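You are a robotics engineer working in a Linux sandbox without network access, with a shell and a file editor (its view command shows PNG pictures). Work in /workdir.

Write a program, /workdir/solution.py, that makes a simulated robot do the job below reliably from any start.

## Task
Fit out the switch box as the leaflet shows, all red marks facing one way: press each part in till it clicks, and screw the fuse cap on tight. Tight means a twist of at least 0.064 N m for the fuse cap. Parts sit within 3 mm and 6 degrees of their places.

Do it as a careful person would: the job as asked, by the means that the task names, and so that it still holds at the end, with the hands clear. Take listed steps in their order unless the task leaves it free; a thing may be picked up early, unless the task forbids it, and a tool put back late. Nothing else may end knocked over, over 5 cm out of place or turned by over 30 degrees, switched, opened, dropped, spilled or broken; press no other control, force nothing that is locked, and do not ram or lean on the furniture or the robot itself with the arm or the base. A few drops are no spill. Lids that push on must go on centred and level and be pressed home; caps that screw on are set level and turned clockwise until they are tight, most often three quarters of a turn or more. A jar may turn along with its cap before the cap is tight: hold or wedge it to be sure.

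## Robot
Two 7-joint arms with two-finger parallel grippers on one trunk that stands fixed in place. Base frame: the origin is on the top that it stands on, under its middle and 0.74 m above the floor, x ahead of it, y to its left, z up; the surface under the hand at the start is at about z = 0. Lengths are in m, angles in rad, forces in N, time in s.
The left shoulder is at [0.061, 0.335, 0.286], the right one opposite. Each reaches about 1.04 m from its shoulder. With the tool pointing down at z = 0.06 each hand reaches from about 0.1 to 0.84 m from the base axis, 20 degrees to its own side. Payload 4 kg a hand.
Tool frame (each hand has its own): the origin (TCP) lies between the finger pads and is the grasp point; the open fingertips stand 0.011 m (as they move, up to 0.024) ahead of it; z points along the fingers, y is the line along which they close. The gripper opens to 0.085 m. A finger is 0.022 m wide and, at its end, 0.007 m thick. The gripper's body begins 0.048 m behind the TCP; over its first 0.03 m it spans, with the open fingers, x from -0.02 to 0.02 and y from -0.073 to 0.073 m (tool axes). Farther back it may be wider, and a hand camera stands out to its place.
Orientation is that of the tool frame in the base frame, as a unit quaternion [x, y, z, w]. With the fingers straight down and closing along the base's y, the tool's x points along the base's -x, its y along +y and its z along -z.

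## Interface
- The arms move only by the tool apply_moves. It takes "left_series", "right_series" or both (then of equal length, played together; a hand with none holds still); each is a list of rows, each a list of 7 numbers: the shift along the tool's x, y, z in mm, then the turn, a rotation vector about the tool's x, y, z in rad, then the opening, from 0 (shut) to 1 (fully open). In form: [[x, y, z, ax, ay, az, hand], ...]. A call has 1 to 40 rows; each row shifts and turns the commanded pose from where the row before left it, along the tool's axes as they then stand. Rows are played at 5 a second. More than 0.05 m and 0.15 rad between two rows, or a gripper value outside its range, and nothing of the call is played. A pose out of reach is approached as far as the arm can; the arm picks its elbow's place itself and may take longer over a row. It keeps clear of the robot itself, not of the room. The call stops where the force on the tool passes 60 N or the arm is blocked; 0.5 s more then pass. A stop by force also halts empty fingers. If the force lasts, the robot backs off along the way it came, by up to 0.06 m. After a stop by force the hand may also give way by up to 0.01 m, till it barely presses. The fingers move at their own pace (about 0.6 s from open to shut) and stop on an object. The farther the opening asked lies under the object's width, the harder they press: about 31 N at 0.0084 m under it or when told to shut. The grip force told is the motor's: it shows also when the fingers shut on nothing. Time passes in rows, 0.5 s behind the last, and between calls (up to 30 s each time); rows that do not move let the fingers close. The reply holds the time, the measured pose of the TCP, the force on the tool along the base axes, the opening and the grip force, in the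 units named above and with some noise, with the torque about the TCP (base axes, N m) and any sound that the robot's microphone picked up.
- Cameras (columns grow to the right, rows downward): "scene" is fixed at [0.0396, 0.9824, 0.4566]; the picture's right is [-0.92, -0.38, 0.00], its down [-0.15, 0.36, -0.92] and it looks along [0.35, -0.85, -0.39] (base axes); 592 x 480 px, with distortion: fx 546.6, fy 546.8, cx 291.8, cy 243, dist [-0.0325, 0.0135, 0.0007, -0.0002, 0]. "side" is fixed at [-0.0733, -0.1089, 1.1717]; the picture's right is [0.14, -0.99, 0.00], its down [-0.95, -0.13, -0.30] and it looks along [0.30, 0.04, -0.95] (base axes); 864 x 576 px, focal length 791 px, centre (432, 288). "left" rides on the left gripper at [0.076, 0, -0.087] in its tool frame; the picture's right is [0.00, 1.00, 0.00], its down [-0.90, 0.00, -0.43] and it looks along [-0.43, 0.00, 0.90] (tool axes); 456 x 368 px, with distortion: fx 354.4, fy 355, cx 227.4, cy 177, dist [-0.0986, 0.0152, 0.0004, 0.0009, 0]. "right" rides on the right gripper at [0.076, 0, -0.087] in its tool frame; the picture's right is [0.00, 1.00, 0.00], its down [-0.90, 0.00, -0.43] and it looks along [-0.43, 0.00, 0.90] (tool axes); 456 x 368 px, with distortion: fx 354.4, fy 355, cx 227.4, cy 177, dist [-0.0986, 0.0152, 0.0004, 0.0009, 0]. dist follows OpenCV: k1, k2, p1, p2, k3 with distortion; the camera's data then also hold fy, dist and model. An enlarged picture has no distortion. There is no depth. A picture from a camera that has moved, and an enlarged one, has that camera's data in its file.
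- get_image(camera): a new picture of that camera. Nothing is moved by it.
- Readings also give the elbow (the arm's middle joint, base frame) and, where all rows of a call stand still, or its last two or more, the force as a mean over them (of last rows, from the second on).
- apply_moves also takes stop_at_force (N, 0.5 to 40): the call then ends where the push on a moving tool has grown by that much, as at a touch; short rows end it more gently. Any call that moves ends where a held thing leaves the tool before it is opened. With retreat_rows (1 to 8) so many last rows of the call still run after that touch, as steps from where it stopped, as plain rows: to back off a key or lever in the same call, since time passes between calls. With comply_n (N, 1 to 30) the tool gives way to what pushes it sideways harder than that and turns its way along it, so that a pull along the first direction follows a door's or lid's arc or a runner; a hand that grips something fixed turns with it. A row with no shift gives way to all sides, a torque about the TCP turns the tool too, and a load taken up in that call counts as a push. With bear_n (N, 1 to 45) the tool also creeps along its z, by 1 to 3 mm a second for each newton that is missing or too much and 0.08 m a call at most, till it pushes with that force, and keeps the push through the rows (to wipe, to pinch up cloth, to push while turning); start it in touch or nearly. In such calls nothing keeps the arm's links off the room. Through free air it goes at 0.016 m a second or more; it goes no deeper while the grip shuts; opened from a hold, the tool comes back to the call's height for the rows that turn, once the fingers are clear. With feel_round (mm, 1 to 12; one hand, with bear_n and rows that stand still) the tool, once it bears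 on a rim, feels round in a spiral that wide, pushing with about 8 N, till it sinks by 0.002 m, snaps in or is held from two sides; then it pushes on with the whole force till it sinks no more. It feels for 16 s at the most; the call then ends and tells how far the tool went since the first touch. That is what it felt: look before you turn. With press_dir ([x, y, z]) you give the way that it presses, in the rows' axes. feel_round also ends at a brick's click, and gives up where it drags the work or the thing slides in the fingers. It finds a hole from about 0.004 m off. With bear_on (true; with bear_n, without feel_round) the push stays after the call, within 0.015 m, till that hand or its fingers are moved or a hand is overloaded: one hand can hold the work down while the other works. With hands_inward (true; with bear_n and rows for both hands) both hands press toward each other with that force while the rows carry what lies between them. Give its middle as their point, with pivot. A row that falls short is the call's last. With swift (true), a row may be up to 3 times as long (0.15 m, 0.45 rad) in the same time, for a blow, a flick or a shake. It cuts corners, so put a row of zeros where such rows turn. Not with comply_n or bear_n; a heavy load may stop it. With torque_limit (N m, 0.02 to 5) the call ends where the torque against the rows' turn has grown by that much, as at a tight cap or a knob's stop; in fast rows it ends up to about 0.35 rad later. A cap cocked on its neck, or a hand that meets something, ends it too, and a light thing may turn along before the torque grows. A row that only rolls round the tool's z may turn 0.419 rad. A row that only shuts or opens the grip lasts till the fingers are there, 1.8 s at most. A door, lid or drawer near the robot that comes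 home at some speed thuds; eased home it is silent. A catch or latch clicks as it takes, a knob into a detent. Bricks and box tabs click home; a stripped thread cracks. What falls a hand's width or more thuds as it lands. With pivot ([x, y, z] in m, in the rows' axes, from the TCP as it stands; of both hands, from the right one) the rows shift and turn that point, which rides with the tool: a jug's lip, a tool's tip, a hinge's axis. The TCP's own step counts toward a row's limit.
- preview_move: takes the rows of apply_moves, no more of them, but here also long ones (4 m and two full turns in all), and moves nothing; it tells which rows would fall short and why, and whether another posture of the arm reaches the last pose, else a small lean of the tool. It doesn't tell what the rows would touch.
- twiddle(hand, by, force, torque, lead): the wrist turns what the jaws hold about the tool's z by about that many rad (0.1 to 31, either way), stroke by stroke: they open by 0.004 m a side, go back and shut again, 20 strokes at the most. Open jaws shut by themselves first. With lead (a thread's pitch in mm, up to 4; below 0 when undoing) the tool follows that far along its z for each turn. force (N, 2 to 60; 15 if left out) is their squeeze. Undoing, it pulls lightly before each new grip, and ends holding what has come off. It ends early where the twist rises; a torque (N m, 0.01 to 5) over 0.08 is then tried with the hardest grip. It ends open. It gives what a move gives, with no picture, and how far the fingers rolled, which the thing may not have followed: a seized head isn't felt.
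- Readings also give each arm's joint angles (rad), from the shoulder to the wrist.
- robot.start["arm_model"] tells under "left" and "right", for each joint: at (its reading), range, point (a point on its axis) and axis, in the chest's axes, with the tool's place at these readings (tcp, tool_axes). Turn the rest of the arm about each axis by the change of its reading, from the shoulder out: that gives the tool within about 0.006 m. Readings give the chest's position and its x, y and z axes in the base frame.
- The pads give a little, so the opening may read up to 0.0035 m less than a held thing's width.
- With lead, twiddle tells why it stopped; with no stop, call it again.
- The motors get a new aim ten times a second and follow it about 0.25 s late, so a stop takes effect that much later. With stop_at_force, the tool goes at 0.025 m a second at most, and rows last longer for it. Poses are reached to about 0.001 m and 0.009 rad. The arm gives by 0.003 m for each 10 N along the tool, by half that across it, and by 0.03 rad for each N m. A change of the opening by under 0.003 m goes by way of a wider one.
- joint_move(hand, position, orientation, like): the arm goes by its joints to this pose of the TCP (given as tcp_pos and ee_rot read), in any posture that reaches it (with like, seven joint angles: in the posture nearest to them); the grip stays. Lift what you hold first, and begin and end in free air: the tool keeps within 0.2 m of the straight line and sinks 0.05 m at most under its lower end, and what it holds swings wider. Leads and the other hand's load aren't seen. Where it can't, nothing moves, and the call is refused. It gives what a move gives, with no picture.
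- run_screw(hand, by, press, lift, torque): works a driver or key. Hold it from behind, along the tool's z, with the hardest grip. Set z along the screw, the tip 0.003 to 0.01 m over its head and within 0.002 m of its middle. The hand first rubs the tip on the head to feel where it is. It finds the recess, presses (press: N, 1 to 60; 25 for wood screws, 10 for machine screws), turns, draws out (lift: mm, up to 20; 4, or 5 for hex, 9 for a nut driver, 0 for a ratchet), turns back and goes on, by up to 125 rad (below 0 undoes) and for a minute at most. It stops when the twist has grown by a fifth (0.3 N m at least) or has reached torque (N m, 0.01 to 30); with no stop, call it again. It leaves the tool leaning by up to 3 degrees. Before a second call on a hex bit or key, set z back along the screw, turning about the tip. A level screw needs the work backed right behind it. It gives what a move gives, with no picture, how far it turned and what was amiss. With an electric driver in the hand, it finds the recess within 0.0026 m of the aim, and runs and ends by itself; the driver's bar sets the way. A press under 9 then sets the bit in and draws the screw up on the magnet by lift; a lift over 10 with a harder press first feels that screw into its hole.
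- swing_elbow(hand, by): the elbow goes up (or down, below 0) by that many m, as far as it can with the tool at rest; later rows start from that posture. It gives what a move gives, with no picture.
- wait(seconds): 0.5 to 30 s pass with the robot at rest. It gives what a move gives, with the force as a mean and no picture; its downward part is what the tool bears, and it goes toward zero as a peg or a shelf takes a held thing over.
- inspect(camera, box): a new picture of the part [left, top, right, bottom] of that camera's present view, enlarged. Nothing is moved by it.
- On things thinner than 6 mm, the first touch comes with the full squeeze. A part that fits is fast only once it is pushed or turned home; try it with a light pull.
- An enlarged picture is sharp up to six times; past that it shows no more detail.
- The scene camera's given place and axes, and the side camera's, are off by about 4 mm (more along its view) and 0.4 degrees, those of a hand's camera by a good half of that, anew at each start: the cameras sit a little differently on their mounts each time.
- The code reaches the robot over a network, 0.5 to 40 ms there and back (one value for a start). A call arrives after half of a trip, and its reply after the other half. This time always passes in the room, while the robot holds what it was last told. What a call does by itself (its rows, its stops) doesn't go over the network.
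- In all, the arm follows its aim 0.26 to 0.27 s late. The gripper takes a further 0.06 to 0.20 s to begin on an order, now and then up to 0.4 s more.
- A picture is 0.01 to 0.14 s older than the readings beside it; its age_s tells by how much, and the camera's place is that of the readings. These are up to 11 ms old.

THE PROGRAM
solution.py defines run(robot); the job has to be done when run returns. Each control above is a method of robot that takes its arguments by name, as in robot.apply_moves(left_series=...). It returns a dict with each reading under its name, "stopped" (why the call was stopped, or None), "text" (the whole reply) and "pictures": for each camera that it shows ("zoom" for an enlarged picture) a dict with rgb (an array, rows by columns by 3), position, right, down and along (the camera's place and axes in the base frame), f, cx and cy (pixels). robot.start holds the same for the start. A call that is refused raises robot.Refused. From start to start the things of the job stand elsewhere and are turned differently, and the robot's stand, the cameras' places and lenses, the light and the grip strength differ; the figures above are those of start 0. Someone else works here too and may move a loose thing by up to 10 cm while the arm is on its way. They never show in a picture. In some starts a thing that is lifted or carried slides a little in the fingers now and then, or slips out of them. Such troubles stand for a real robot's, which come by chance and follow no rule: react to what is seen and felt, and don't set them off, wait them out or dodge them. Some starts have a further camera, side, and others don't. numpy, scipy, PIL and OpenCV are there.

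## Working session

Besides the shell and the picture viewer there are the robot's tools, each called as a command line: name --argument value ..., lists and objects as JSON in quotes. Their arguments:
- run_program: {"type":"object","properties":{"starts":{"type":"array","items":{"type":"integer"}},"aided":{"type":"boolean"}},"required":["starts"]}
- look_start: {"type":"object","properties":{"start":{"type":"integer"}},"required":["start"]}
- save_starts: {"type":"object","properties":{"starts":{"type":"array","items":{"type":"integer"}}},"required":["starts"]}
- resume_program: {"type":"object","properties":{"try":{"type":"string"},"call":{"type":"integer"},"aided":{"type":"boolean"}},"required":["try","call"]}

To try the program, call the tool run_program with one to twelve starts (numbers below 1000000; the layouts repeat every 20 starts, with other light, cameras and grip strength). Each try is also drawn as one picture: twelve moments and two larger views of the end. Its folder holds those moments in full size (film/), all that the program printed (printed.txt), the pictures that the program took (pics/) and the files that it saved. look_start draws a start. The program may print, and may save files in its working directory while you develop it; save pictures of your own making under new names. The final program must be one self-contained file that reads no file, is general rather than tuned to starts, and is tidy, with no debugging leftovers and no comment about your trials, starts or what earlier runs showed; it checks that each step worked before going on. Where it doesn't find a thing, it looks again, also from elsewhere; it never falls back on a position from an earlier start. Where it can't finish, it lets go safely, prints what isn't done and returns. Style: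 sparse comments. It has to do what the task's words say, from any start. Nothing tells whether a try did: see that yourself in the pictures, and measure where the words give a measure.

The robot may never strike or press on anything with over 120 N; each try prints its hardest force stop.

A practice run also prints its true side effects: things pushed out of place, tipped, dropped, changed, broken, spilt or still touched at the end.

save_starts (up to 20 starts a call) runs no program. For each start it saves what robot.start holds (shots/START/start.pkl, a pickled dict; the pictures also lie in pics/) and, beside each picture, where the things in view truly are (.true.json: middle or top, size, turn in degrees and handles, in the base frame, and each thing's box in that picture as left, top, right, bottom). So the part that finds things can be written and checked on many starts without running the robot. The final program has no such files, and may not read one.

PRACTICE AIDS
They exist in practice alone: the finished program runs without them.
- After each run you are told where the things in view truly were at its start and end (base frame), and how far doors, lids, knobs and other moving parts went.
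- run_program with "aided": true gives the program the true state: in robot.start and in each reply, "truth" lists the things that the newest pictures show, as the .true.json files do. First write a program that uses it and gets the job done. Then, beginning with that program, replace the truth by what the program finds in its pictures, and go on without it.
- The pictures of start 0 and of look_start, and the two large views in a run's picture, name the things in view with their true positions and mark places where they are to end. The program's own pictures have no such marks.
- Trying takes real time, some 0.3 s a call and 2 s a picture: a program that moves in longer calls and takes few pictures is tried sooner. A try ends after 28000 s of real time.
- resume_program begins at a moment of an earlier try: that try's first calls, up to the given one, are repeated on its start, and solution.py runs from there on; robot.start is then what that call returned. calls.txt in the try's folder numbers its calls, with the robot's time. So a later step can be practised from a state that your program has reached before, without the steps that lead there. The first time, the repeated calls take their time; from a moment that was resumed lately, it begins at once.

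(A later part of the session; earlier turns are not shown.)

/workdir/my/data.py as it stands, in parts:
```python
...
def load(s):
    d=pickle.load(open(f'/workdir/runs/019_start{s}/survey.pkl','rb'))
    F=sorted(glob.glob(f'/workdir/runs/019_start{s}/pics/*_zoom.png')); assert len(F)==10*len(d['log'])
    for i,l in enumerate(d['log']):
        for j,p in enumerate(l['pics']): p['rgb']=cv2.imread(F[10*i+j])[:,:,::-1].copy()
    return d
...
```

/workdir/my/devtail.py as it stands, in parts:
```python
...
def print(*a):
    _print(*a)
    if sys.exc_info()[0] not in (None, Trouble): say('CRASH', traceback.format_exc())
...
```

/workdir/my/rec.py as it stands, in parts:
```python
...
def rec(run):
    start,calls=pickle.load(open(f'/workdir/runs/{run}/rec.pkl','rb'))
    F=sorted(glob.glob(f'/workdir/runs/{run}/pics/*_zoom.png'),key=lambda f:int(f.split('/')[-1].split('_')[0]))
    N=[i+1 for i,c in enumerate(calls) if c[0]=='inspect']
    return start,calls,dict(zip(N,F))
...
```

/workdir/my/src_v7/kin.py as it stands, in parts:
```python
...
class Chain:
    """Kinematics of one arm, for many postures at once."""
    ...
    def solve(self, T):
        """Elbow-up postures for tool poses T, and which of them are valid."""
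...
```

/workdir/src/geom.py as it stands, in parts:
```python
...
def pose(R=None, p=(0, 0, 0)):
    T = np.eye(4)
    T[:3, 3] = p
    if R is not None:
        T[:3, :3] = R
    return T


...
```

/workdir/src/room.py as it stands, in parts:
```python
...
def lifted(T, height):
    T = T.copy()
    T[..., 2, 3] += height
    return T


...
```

```bash
cd /workdir; awk '$1>=395 && $1<=475' runs/033_start1007/log.txt | cut -c1-170 | head -70; cat src/kin.py; cat src/parts.py | cut -c1-200
```

```text
 395 1615.2    twidd r  [317.6  65.2  86.9] F [-0.3, 0.3, -0.1] gap 0.033 fingers rolled: 2.007 / strokes: 2
 398 1633.3    twidd r  [318.3  65.   87.7] F [-0.2, -0.6, -0.9] gap 0.0342 fingers rolled: 0.663 / strokes: 2 / stopped: the twist at the wrist rose to the torque asked 
 401 1636.6 tight 12.705
 401 1636.6 == adaptor
 401 1636.6 plan direct right cost 0.1 lean 0 goal [358.6 161.   38.6]
 404 1643.3 see adaptor mid [110.4  66.9  24. ] yaw 42.8 tilt 0.0 fit 0.81 v1 SURE
 404 1643.3 examined adaptor -> [ 0.5 -0.1 -0. ] [-0.  0.  0.]
 408 1648.4    apply r {'stop_at_force': 5} [109.3  67.2  49. ] F [1.1, 0.1, -0.1] gap 0.0624 
 410 1651.2    apply r {'stop_at_force': 6} [110.1  67.9  61.8] F [0.1, -0.2, -0.8] gap 0.0419 
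 411 1652.6 pick True gap 41.9
 412 1654.9 DROP adaptor [367.  162.7 151.8]
 414 1657.5 TROUBLE the adaptor slipped out of the fingers
 414 1657.5 DOUBT [366.7 162.4 151.7]
 414 1657.5 == adaptor
 416 1661.5 visit right [366.6 127.5  69.1] 0.32
 417 1661.5 box [-0.1 -0.1  0. ] [-0.  -0.  -0.1] sup 0.69 5121
 418 1661.5 see adaptor mid [369.3 153.   76.9] yaw -164.4 tilt 149.1 fit 0.67 v1 
 420 1661.5 see adaptor mid [401.7  25.3  23.7] yaw 20.6 tilt 85.0 fit 0.76 v1 
 420 1661.5 see night lamp mid [404.5   1.6  29.4] yaw 3.4 tilt 148.5 fit 0.46 v1 
 421 1668.0 visit right [401.7  25.3  23.7] 0.25
 422 1668.0 see adaptor mid [401.   24.9  23.5] yaw 21.6 tilt 84.5 fit 0.69 v1 
 422 1668.0 see adaptor mid [400.9  25.2  21.4] yaw 21.3 tilt 85.3 fit 0.72 v2 SURE
 422 1668.0 examined adaptor -> [-1.5 -1.9 -0.4] [ 0.5  0.8 -1.2]
 423 1668.0 plan direct left cost 4.1 lean 60 goal [358.6 160.9  38.6]
 423 1668.0 plan STAGE right cost 2.7 lean 45 goal [180.  80.   0.]
 428 1688.0 see adaptor mid [398.2  25.9  21.6] yaw 20.3 tilt 88.9 fit 0.83 v1 
 428 1688.0 see adaptor mid [400.7  25.2  21.1] yaw 21.5 tilt 85.4 fit 0.72 v3 SURE
 428 1688.0 examined adaptor -> [-0.3 -0.3 -0.1] [ 0.1  0.2 -0.3]
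 432 1695.2    apply l {'stop_at_force': 5} [404.2   8.8  40.5] F [-0.2, -0.4, 0.2] gap 0.0603 
 434 1697.6    apply l {'stop_at_force': 6} [403.9   8.4  53.2] F [-0.2, -0.1, -0.4] gap 0.04 
 435 1699.7 pick True gap 40.0
 438 1711.3 box [-0.3  1.2 -0. ] [ 0.  -0.   0.5] sup 0.67 2277
 438 1711.3 TROUBLE out of reach
 438 1711.3 PUT adaptor [392.2  47.6  19.2] yaw 21.5 tilt 85.4
 442 1728.0    apply l {'stop_at_force': 2.5} [403.    7.6  41.6] F [0.9, -0.3, -0.2] gap 0.04 stopped in row 24 (left hand): the force on the tool changed by as much as 
 445 1731.5 == adaptor
 447 1735.3 visit left [399.4  24.1  21.4] 0.25
 448 1735.3 see adaptor mid [396.2  17.3   8.4] yaw 148.2 tilt 88.6 fit 0.82 v1 
 448 1735.3 examined adaptor -> [ -7.4 -11.1   4.2] [ 3.1 -2.  83.4]
 450 1741.6 visit left [396.2  17.3   8.4] 0.25
 451 1741.6 see adaptor mid [391.7  25.8  12.6] yaw -157.3 tilt 88.6 fit 0.83 v1 
 451 1741.6 see adaptor mid [396.5  26.2  20.8] yaw 21.2 tilt 90.7 fit 0.83 v2 SURE
 451 1741.6 examined adaptor -> [13.4 -4.1 -7.8] [  1.1  -2.1 -88. ]
 452 1741.6 plan direct left cost 4.7 lean 60 goal [357.7 161.9  38.6]
 452 1741.6 plan STAGE right cost 3.2 lean 45 goal [180.  80.   0.]
 455 1753.9 see adaptor mid [396.   30.6   8.2] yaw 40.4 tilt 93.4 fit 0.88 v1 
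 455 1753.9 see adaptor mid [396.1  26.1  19.9] yaw 21.0 tilt 90.3 fit 0.82 v3 SURE
 455 1753.9 examined adaptor -> [-0.4 -1.1 -0. ] [-0.4 -0.2  1.3]
 459 1761.7    apply l {'stop_at_force': 5} [401.3   7.8  39.6] F [-0.5, -0.1, 0.3] gap 0.0599 
 461 1763.9    apply l {'stop_at_force': 6} [402.3   7.2  52.1] F [0.1, 0.8, -0.6] gap 0.0412 
 462 1765.3 pick True gap 40.7
 465 1776.0 box [-0.3 -0.6 -0. ] [ 0.  -0.  -0.1] sup 0.71 2338
 465 1776.0 TROUBLE out of reach
 465 1776.0 PUT adaptor [387.5  48.5  20. ] yaw 21.0 tilt 90.3
 469 1792.4    apply l {'stop_at_force': 2.5} [400.6   9.   40.1] F [0.5, 0.7, 0.8] gap 0.0407 stopped in row 23 (left hand): the force on the tool changed by as much as 
 472 1796.0 == adaptor
 474 1800.2 visit left [395.2  27.4  20.1] 0.25
 475 1800.2 see adaptor mid [394.4  28.4  22.1] yaw 22.6 tilt 90.6 fit 0.85 v1 
 475 1800.2 examined adaptor -> [-0.9  2.2 -1.2] [ 0.5  1.6 -1. ]
from geom import *


class Chain:
    """Kinematics of one arm, for many postures at once."""

    def __init__(self, model, chest):
        self.range = np.array(model['range'])
        self.axis, self.point = np.array(model['axis'], float), np.array(model['point']) + chest
        self.axis /= np.linalg.norm(self.axis, axis=1)[:, None]
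        self.tool = pose(Rot.from_matrix(np.array(model['tool_axes']).T).as_matrix(), np.array(model['tcp']) + chest)
        links = self.links(-np.array([model['at']]))[0]
        self.point = np.einsum('jab,jb->ja', links[:, :3, :3], self.point) + links[:, :3, 3]
        self.axis = np.einsum('jab,jb->ja', links[:, :3, :3], self.axis)
        self.tool = links[6] @ self.tool
        self.sign = np.sign(self.axis[:, 1] + self.axis[:, 2])
        self.shoulder = np.r_[self.point[0, :2], self.point[1, 2]]
        self.upper, self.fore, self.hand = np.diff([*self.point[[1, 3, 5], 2], self.tool[2, 3]])

    def links(self, q):
        out, T = np.empty((len(q), 7, 4, 4)), np.eye(4)
        for j in range(7):
            E = np.tile(np.eye(4), (len(q), 1, 1))
            E[:, :3, :3] = rot(self.axis[j], q[:, j])
            E[:, :3, 3] = self.point[j] - E[:, :3, :3] @ self.point[j]
            out[:, j] = T = T @ E
        return out

    def solve(self, T):
        """Elbow-up postures for tool poses T, and which of them are valid."""
        Y, Z = np.eye(3)[1:]
        w = T[:, :3, 3] - self.hand * T[:, :3, 2] - self.shoulder
        d = np.linalg.norm(w, axis=1)
        a, b = self.upper, self.fore
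        q = np.zeros((len(T), 7))
        q[:, 0] = np.arctan2(w[:, 1], w[:, 0])
        q[:, 3] = np.arccos(np.clip((d * d - a * a - b * b) / (2 * a * b), -0.9, 0.99))
        q[:, 1] = np.arccos(w[:, 2] / d) - np.arctan2(b * np.sin(q[:, 3]), a + b * np.cos(q[:, 3]))
        W = (rot(Z, q[:, 0]) @ rot(Y, q[:, 1] + q[:, 3])).transpose(0, 2, 1) @ T[:, :3, :3] @ self.tool[:3, :3].T
        q[:, 4] = np.arctan(W[:, 1, 2] / (W[:, 0, 2] + 1e-12))
        W = rot(Z, -q[:, 4]) @ W
        q[:, 5] = np.arctan2(W[:, 0, 2], W[:, 2, 2])
        q[:, 6] = np.arctan2(W[:, 1, 0], W[:, 1, 1])
        q *= self.sign
        for _ in range(5):
            L = self.links(q)
            now = L[:, 6] @ self.tool
            err = np.c_[T[:, :3, 3] - now[:, :3, 3],
                        0.3 * Rot.from_matrix(T[:, :3, :3] @ now[:, :3, :3].transpose(0, 2, 1)).as_rotvec()]
            ax = np.einsum('njab,jb->nja', L[:, :, :3, :3], self.axis)
            pt = np.einsum('njab,jb->nja', L[:, :, :3, :3], self.point) + L[:, :, :3, 3]
            J = np.concatenate([np.cross(ax, now[:, None, :3, 3] - pt), 0.3 * ax], 2)
            q += (J @ np.linalg.solve(J.transpose(0, 2, 1) @ J + 1e-5 * np.eye(6), err[..., None]))[..., 0]
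        q[:, 6] = (q[:, 6] + np.pi) % (2 * np.pi) - np.pi
        ok = (np.linalg.norm(err, axis=1) < 1e-3) & (q > self.range[:, 0] + 0.04).all(1) & (q < self.range[:, 1] - 0.04).all(1)
        return q, ok
from geom import *

SLOT_X, SLOT_Y = (-62.5, -37.5, 0, 50), (42, -42)
RACK_PLACES = (('fuse', (61, -95, 0)), ('frame', (-42, 15, 7)), ('frame', (-42, 100, 7)))
BAR, KNOB_RIBS = 5.7 * MM, 12
THREE_PINS, TWO_PINS = ((3.9, (0, 11.1)), (2.9, (9.55, -11.1)), (2.9, (-9.55, -11.1))), ((2.9, (9.55, 0)), (2.9, (-9.55, 0)))


def module(width, paint):
    return [(block(width, 45, 18.2, 30), paint), (block(width - 4.4, 40, 0, 18.2), 'black')]


def holes(pattern, z):
    return [(level(ring(r, 16), z, at), 'hole') for r, at in pattern]


def pins(pattern, z):
    return [(lathe((r - 0.4, 0), (r - 0.4, z), at=at, n=12), 'brass') for r, at in pattern]


def switch(width):
    rocker, mark = block(width - 5, 36, 30, 31), level(rect(10, 6), 0, (0, 12))
    rocker[4:, 2], mark[:, 2] = 32.6 + 0.075 * rocker[4:, 1], 32.7 + 0.075 * mark[:, 1]
    return Shape(module(width, 'white') + [(rocker, 'white')], [(mark, 'red')])


def dial():
    dots = [(level(ring(1.15, 8), 30, (19.7 * np.sin(a), 19.7 * np.cos(a))), 'black') for a in np.arange(1, 6) * np.pi / 3.5]
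    return Shape(module(49.2, 'white') + [(lathe((3, 30), (3, 41)), 'steel')], dots + [(level(ring(1.9, 12), 30, (0, 19.8)), 'red')])


def rack():
    solids = [(block(7, 154, 0, 7, (x, 57)), 'grey') for x in (-102, 18)] + [(lathe((9.1, 0), (9.1, 12.2), at=RACK_PLACES[0][1][:2]), 'black')]
    stands = ((-92, THREE_PINS), (-7, TWO_PINS))
    return Shape(solids + [(block(49.6, 47.6, 0, 19.3, (x, -95)), 'grey') for x, _ in stands],
                 [(outline + [x, -95, 0], paint) for x, pattern in stands for outline, paint in holes(pattern, 19.3)], 1.5)


def leaflet():
    sheet, prop = (np.array([(x, y, z) for x in (-w, w) for y, z in side])
                   for w, side in ((210, ((0, 0), (2, 0), (191, 265), (193, 265))), (208, ((4, 0), (193, 0), (193, 260)))))
    return Shape([(sheet, 'white'), (prop, 'unknown')], step=4)


SHAPES = {
    'box': Shape([(block(199, 159, 0, 42), 'slate'), (block(14, 15, 14, 28, (0, 87)), 'black')],
                 [(level(rect(46.3 if x >= 0 else 21.3, 41), 42, (x, y)), 'black') for x in SLOT_X for y in SLOT_Y], 2.5),
    'pilot lamp': Shape(module(24.2, 'white') + [(block(15.7, 29.8, 30, 33), 'red')], symmetry=2),
    'narrow switch': switch(24.2),
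    'wide switch': switch(49.2),
    'three-pin socket': Shape(module(49.3, 'cream'), holes(THREE_PINS, 30)),
    'two-pin socket': Shape(module(49.3, 'grey'), holes(TWO_PINS, 30), symmetry=2),
    'fan regulator': dial(),
    'fuse holder': Shape(module(24.0, 'black') + [(lathe((6.7, 30), (6.7, 36)), 'brass')], holes([(4.4, (0, 0))], 36), symmetry=2),
    'frame': Shape([(block(163, 5.7, 0, 10, (0, y)), 'brown') for y in (-26.7, 26.7)]
                   + [(block(5.7, 54, 0, 9.8, (x, 0)), 'brown') for x in (-78.65, 78.65)], step=1.5, symmetry=2),
    'fuse': Shape([(lathe((3.05, 0), (3.05, 31.7), n=16), 'steel')], symmetry=12),
    'knob': Shape([(lathe((14.9, 0), (14.9, 12), (14.3, 15.3), (13.3, 16.5), n=32), 'lead')], [(level(rect(3, 10.7), 16.9, (0, 6.7)), 'red')]),
    'fuse cap': Shape([(lathe((11, 0), (11, 18.5), (9, 20), n=32), 'black')], [(level(ring(6.1, 16), 20), 'yellow')], symmetry=12),
    'adaptor': Shape([(block(39.8, 41.8, 16.5, 48, r=2.6), 'white')] + pins(THREE_PINS, 16.5), holes(THREE_PINS, 48)),
    'night lamp': Shape([(block(40, 33.8, 16, 36, r=2.6), 'white'), (lathe((14, 36), (15.2, 47), (12.6, 55.6), (6.6, 61)), 'green')]
                        + pins(TWO_PINS, 16), symmetry=2),
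    'tray': Shape([(block(292, 302, 0, 4), 'blue')] + [(block(290, 9, 0, 16, (0, y)), 'blue') for y in (-155.5, 155.5)]
                  + [(block(9, 300, 0, 16, (x, 0)), 'blue') for x in (-150.5, 150.5)], step=2.5, symmetry=2),
    'rack': rack(),
    'leaflet': leaflet(),
    'trunk': Shape([(points, 'unknown') for points in (lathe((51, 0), (51, 46)), lathe((40, 46), (40, 92)), block(190, 60, 90, 112, (-23, 0)),
                    np.r_[level(ring(19, 12), 110, (-8, 0)), level(ring(19, 12), 800, (-215, 0))])], step=3),
    'arm base': Shape([(lathe((52, 0), (56, 340), n=12), 'unknown')], step=3),
}
```

```bash
cd /workdir/my; export OMP_NUM_THREADS=1 OPENBLAS_NUM_THREADS=1; cat t61.py; cat > t70.py <<'E'
import sys,pickle; sys.path.insert(0,'/workdir/src')
from job import *
np.set_printoptions(precision=2,suppress=True,linewidth=200)
start,calls=pickle.load(open('/workdir/runs/033_start1007/rec.pkl','rb'))
import glob
st = next(st for st in (pickle.load(open(f, 'rb')) for f in glob.glob('/workdir/my/states/*.pkl')) if abs(st['t'] - start['t']) < 0.06)
s=st['start']
ch=Chain(s['arm_model']['left'],np.array(s['chest position']))
print(ch.range)
for n in range(434,440):
    name,k,r=calls[n-1]; print(n,name,{a:b for a,b in k.items() if 'series' not in a})
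name,k,r=calls[436]
T=pose(Rot.from_quat(k['orientation']).as_matrix(),k['position'])
Ts=np.array([lifted(T,-h) for h in np.arange(0,0.11,0.008)])
q,ok=ch.solve(Ts)
print(np.c_[Ts[:,2,3]*1000,q,ok])
E
python3 t70.py
```

```text
import sys,pickle,time
sys.path.insert(0,'/workdir/my')
from replay import *
import rec as RC
def setup(run,state):
    g=program(); st=pickle.load(open(f'/workdir/my/states/{state}.pkl','rb'))
    class Rb:
        start=st['start']; Refused=Exception
        def inspect(s,**k): return {'pictures':{'zoom':s.pic}}
    rb=Rb(); g['REC']=g['Recorder'](rb); job=g['restore'](st,rb); calls=RC.rec(run)[1]
    def view(n,at=None):
        for c in calls[:n]:
            if not isinstance(c[2],str): job.room.readings.update({k:v for k,v in c[2].items() if k!='pictures'})
        rb.pic=RC.pic(run,n); return job.scout.look(job.room.arms[calls[n-1][1]['camera']=='right'],at=at)
    return g,job,view
if __name__=='__main__':
    g,job,view=setup('030_start1013','030_start1013_15'); globals().update({k:v for k,v in g.items() if k[0]!='_' and k not in('view','print')})
    for s in STEPS[:4]: add_fitted(job,s); job.scout.wanted[s.kind]-=1
    room=job.room; box=room.box; room.things=[t for t in room.things if t.kind not in PARTS]
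    views=[]
    for n in (260,277,377,435,519,582,676,1136,1476,1491,1621,1687):
        v=view(n-1,box); box.T=refine(box.shape,[v],box.T,(0.003,0.003,1e-4,1e-4,1e-4,0.01))
        views.append(view(n)); base=box
        x, y, _ = np.ogrid[tuple(slice(low, high, 0.003) for low, high in np.sort(base.shape.corners, axis=0)[[0, -1]].T)]
        P = apply(base.T, np.dstack(np.broadcast_arrays(x, y, TOPS[base.kind][-1])).reshape(-1, 3))
        for k in (1,3):
            t0=time.time(); r=job.scout.make_out(views[-k:],P,['fuse holder'],(),TOPS['box'],box); print(n,k,ts(r),'%.1fs'%(time.time()-t0),flush=True)
[[-3.05  3.05]
 [-2.2   2.2 ]
 [-3.05  3.05]
 [ 0.03  2.53]
 [-3.05  3.05]
 [-2.04  2.04]
 [-3.05  3.05]]
434 apply_moves {'stop_at_force': 6}
435 apply_moves {}
436 joint_move {'hand': 'left', 'position': [0.35419782369849095, 0.17939662896463704, 0.24967921310201702], 'like': [-0.44762042391992857, 0.29899103069197464, 0.0018923771766635384, 2.4051819063953275, -1.1496760433674305, 1.191402833074963, -0.46145221937622294], 'orientation': [0.5367593469136503, 0.6784597145801551, -0.31120702053932364, 0.3933598982607186]}
437 joint_move {'hand': 'left', 'position': [0.35419782369849095, 0.17939662896463704, 0.169679213102017], 'like': [-0.44765040677255635, 0.5847900687666999, 0.0017683220740289064, 2.477965192700631, -1.3111228516380888, 1.0704525850492594, -0.08757986738080659], 'orientation': [0.5367593469136503, 0.6784597145801551, -0.31120702053932364, 0.3933598982607186]}
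438 inspect {'camera': 'left', 'box': [0, 0, 456, 368]}
439 joint_move {'hand': 'left', 'position': [0.32294162049320657, 0.18566575761445864, 0.32589999999999963], 'like': [0.5, -0.014624939619739706, 0.002341182821271896, 1.8140303317865984, 8.958236171063056e-05, 1.3422603027142508, -1.5142959629474653], 'orientation': [0.8735767208586609, 0.48668646249287556, -5.7349736095311e-17, -1.4421057349216125e-17]}
[[169.68  -0.45   0.58   0.     2.48  -1.31   1.07  -0.09   1.  ]
 [161.68  -0.45   0.62   0.     2.48  -1.33   1.06  -0.05   1.  ]
 [153.68  -0.45   0.65   0.     2.48  -1.35   1.05  -0.01   1.  ]
 [145.68  -0.45   0.68   0.     2.49  -1.37   1.05   0.02   1.  ]
 [137.68  -0.45   0.71   0.     2.49  -1.38   1.04   0.06   1.  ]
 [129.68  -0.45   0.74   0.     2.49  -1.4    1.04   0.1    1.  ]
 [121.68  -0.45   0.77   0.     2.49  -1.42   1.03   0.13   1.  ]
 [113.68  -0.45   0.8    0.     2.48  -1.44   1.03   0.17   1.  ]
 [105.68  -0.45   0.83   0.     2.48  -1.46   1.02   0.2    1.  ]
 [ 97.68  -0.45   0.86   0.     2.48  -1.47   1.02   0.23   1.  ]
 [ 89.68  -0.45   0.89   0.     2.48  -1.49   1.02   0.26   1.  ]
 [ 81.68  -0.45   0.92   0.     2.47  -1.5    1.02   0.29   1.  ]
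 [ 73.68  -0.45   0.95   0.     2.47  -1.52   1.02   0.32   1.  ]
 [ 65.68  -0.45   0.98   0.     2.46  -1.53   1.01   0.35   1.  ]]
```

```bash
cd /workdir; grep -n "see fuse mid" runs/033_start1007/log.txt runs/034_start1016/log.txt | cut -c1-150 | head -60; grep -h "^ *[0-9]* *[0-9.]* table" runs/030_start1007/log.txt runs/030_start1016/log.txt | cut -c1-400
```

```text
runs/033_start1007/log.txt:5:   3  846.2 see fuse mid [ 242.1 -240.1   19.9] yaw -89.4 tilt 0.0 fit 0.65 v1 
runs/033_start1007/log.txt:10:   9  860.0 see fuse mid [ 240.5 -240.1   19.9] yaw -89.2 tilt 0.0 fit 0.83 v1 SURE
runs/033_start1007/log.txt:13:  14  873.2 see fuse mid [ 241.  -239.9   19.8] yaw -89.2 tilt 0.0 fit 0.77 v1 
runs/033_start1007/log.txt:14:  14  873.2 see fuse mid [ 240.8 -239.9   19.9] yaw -89.0 tilt 0.0 fit 0.80 v2 SURE
runs/033_start1007/log.txt:25:  28  893.6 see fuse mid [451.8 -81.3  32.8] yaw -39.0 tilt 80.2 fit 0.90 v1 
runs/033_start1007/log.txt:28:  31  897.9 see fuse mid [451.8 -81.3  32.9] yaw -31.1 tilt 79.9 fit 0.46 v2 
runs/033_start1007/log.txt:30:  33  897.9 see fuse mid [491.  -53.5   5.5] yaw -1.0 tilt 84.5 fit 0.36 v1 
runs/033_start1007/log.txt:31:  34  897.9 see fuse mid [530.2 -70.9   3.1] yaw 92.4 tilt 90.0 fit 0.71 v1 
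runs/033_start1007/log.txt:33:  36  906.7 see fuse mid [530.4 -71.4   3.1] yaw 87.2 tilt 90.0 fit 0.75 v1 
runs/033_start1007/log.txt:34:  36  906.7 see fuse mid [530.3 -71.3   3. ] yaw 167.9 tilt 90.0 fit 0.73 v2 
runs/033_start1007/log.txt:37:  39  913.3 see fuse mid [530.9 -71.5   3.1] yaw 89.5 tilt 90.0 fit 0.67 v1 
runs/033_start1007/log.txt:38:  39  913.3 see fuse mid [530.3 -71.5   3. ] yaw 153.9 tilt 90.0 fit 0.68 v3 
runs/033_start1007/log.txt:41:  42  918.7 see fuse mid [531.6 -72.8   3. ] yaw 96.0 tilt 90.0 fit 0.85 v1 
runs/033_start1007/log.txt:42:  42  918.7 see fuse mid [530.7 -71.9   4.4] yaw -88.5 tilt 92.2 fit 0.79 v3 SURE
runs/033_start1007/log.txt:45:  48  940.0 see fuse mid [530.3 -71.9   3.1] yaw -91.0 tilt 90.0 fit 0.73 v1 
runs/033_start1007/log.txt:46:  48  940.0 see fuse mid [530.3 -72.1   6. ] yaw -91.1 tilt 91.2 fit 0.77 v3 SURE
runs/033_start1007/log.txt:55:  64  960.4 see fuse mid [ 256.4 -199.9   19.9] yaw 24.2 tilt 0.0 fit 0.85 v1 SURE
runs/033_start1007/log.txt:57:  66  973.0 see fuse mid [ 256.4 -199.3   19.8] yaw 24.2 tilt 0.0 fit 0.46 v1 
runs/033_start1007/log.txt:58:  66  973.0 see fuse mid [ 256.3 -199.5   19.9] yaw 24.2 tilt 0.0 fit 0.64 v2 
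runs/033_start1007/log.txt:66:  74  981.3 see fuse mid [118.6 194.5   3. ] yaw 8.0 tilt 90.0 fit 0.01 v1 
runs/033_start1007/log.txt:68:  77  984.0 see fuse mid [448.3 -13.3   3. ] yaw -176.3 tilt 90.0 fit 0.42 v1 
runs/033_start1007/log.txt:71:  80  986.6 see fuse mid [459.4 184.4  45.8] yaw -8.2 tilt 0.0 fit 0.43 v1 
runs/033_start1007/log.txt:73:  83  990.4 see fuse mid [ 235.5 -197.6   19.8] yaw -14.6 tilt 0.0 fit 0.81 v1 SURE
runs/033_start1007/log.txt:75:  88 1002.5 see fuse mid [ 235.5 -196.    19.9] yaw -14.6 tilt 0.0 fit 0.54 v1 
runs/033_start1007/log.txt:76:  88 1002.5 see fuse mid [ 235.6 -197.3   19.9] yaw -14.7 tilt 0.0 fit 0.62 v2 
runs/033_start1007/log.txt:81:  91 1008.6 see fuse mid [ 234.7 -195.3   19.8] yaw -14.6 tilt 0.0 fit 0.44 v1 
runs/033_start1007/log.txt:82:  91 1008.6 see fuse mid [ 234.8 -194.5   19.8] yaw -14.7 tilt 0.0 fit 0.46 v2 
runs/033_start1007/log.txt:84:  93 1008.6 see fuse mid [ 176.3 -145.6    3.1] yaw -88.4 tilt 90.0 fit 0.32 v1 
runs/033_start1007/log.txt:99: 129 1087.6 see fuse mid [531.3 459.5   3.1] yaw -89.8 tilt 90.0 fit 0.43 v1 
runs/033_start1007/log.txt:100: 130 1087.6 see fuse mid [535.5 482.5  12.5] yaw 23.5 tilt 50.8 fit 0.55 v1 
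runs/033_start1007/log.txt:102: 132 1091.4 see fuse mid [532.1 484.4  10.3] yaw -11.0 tilt 61.4 fit 0.56 v1 
runs/033_start1007/log.txt:103: 132 1091.4 see fuse mid [532.4 495.4  12.3] yaw 11.4 tilt 71.9 fit 0.48 v2 
runs/033_start1007/log.txt:106: 135 1098.0 see fuse mid [529.9 491.3  15.6] yaw 96.2 tilt 25.1 fit 0.37 v1 
runs/033_start1007/log.txt:107: 135 1098.0 see fuse mid [531.8 485.3   3. ] yaw 77.5 tilt 90.0 fit 0.19 v2 
runs/033_start1007/log.txt:110: 139 1106.1 see fuse mid [-42.7 118.4  15.8] yaw -12.7 tilt 0.0 fit 0.35 v1 
runs/033_start1007/log.txt:115: 149 1129.4 see fuse mid [ 198.3 -329.2    7.1] yaw -13.0 tilt 90.0 fit 0.30 v1 
runs/033_start1007/log.txt:128: 175 1186.0 see fuse mid [ 251.2 -194.3   38.9] yaw 8.2 tilt 0.0 fit 0.82 v2 SURE
runs/033_start1007/log.txt:130: 180 1202.5 see fuse mid [ 252.7 -194.3   38.8] yaw 8.1 tilt 0.0 fit 0.81 v1 
runs/033_start1007/log.txt:131: 180 1202.5 see fuse mid [ 251.4 -193.7   38.9] yaw 8.0 tilt 0.0 fit 0.76 v3 SURE
runs/034_start1016/log.txt:5:   3  872.0 see fuse mid [ 276.4 -334.2   19.9] yaw -89.9 tilt 0.0 fit 0.81 v1 SURE
runs/034_start1016/log.txt:16:  20  895.6 see fuse mid [ 365.  -496.5   16. ] yaw -114.1 tilt 19.0 fit 0.00 v1 
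runs/034_start1016/log.txt:20:  28  905.9 see fuse mid [  40.7 -552.8   14.1] yaw 142.2 tilt 39.9 fit 0.00 v1 
runs/034_start1016/log.txt:32:  42  926.1 see fuse mid [ 278.  -336.4   38.8] yaw -5.2 tilt 0.0 fit 0.76 v1 
runs/034_start1016/log.txt:34:  45  929.4 see fuse mid [ 275.9 -336.3   38.4] yaw -5.3 tilt 0.0 fit 0.39 v1 
runs/034_start1016/log.txt:35:  45  929.4 see fuse mid [ 275.5 -335.9   38.3] yaw -5.2 tilt 0.0 fit 0.48 v2 
runs/034_start1016/log.txt:37:  47  929.4 see fuse mid [ 267.  -425.1    3. ] yaw -4.0 tilt 90.0 fit 0.33 v1 
runs/034_start1016/log.txt:38:  48  929.4 see fuse mid [ 214.6 -387.4    3.1] yaw -93.0 tilt 90.0 fit 0.33 v1 
runs/034_start1016/log.txt:44:  62  967.9 see fuse mid [ 685.  -467.5   15.6] yaw 91.0 tilt 25.8 fit 0.00 v1 
runs/034_start1016/log.txt:46:  64  967.9 see fuse mid [ 706.1 -522.8    3. ] yaw -60.2 tilt 90.0 fit 0.02 v1 
runs/034_start1016/log.txt:47:  65  967.9 see fuse mid [ 713.9 -539.    14.6] yaw 0.0 tilt 36.1 fit 0.01 v1 
runs/034_start1016/log.txt:56:  72  975.5 see fuse mid [ 683.7 -531.3   15.4] yaw 7.9 tilt 28.8 fit 0.00 v1 
runs/034_start1016/log.txt:58:  76  990.1 see fuse mid [529.8 364.3   3. ] yaw 90.6 tilt 90.0 fit 0.36 v1 
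runs/034_start1016/log.txt:64:  88 1016.5 see fuse mid [  -9.4 -459.5   14.8] yaw -121.0 tilt 34.4 fit 0.00 v1 
runs/034_start1016/log.txt:65:  89 1016.5 see fuse mid [  33.7 -412.4    3.1] yaw 96.9 tilt 90.0 fit 0.03 v1 
runs/034_start1016/log.txt:79: 119 1081.0 see fuse mid [ 274.  -335.7   23.6] yaw 6.5 tilt 14.9 fit 0.70 v2 
runs/034_start1016/log.txt:81: 124 1098.9 see fuse mid [ 273.8 -335.5   20.1] yaw 6.6 tilt 13.6 fit 0.71 v1 
runs/034_start1016/log.txt:82: 124 1098.9 see fuse mid [ 273.9 -335.8   19.6] yaw 6.6 tilt 14.0 fit 0.71 v3 
runs/034_start1016/log.txt:85: 127 1114.7 see fuse mid [ 274.  -335.5   20.1] yaw 6.8 tilt 13.3 fit 0.73 v1 
runs/034_start1016/log.txt:86: 127 1114.7 see fuse mid [ 274.2 -336.    19.6] yaw 6.8 tilt 13.5 fit 0.72 v3 
runs/034_start1016/log.txt:89: 130 1126.0 see fuse mid [ 274.7 -335.9   20.1] yaw 6.7 tilt 13.2 fit 0.66 v1 
  40  101.7 table [ -60. -500.  744.  772.] | leaflet [542.7 139.5   0. ] yaw -89.6 tilt 0.0 | box [369.1 120.4   0.5] yaw 14.0 tilt 0.0 | tray [370.  441.2  -0.1] yaw 90.1 tilt 0.0 | tray [ 333.7 -174.2   -0.1] yaw 90.4 tilt 0.0 | rack [ 334.6 -175.7    3.9] yaw -89.7 tilt 0.0
  40   98.7 table [ -60. -596.  736.  684.] | leaflet [534.3  38.    0. ] yaw -89.8 tilt 0.0 | box [369.9  44.2   0.3] yaw 150.3 tilt 0.0 | tray [371.5 341.4  -0.1] yaw 90.1 tilt 0.0 | tray [ 371.2 -268.7   -0.1] yaw 89.8 tilt 0.0 | rack [ 371.4 -271.1    4. ] yaw -89.9 tilt 0.0
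```

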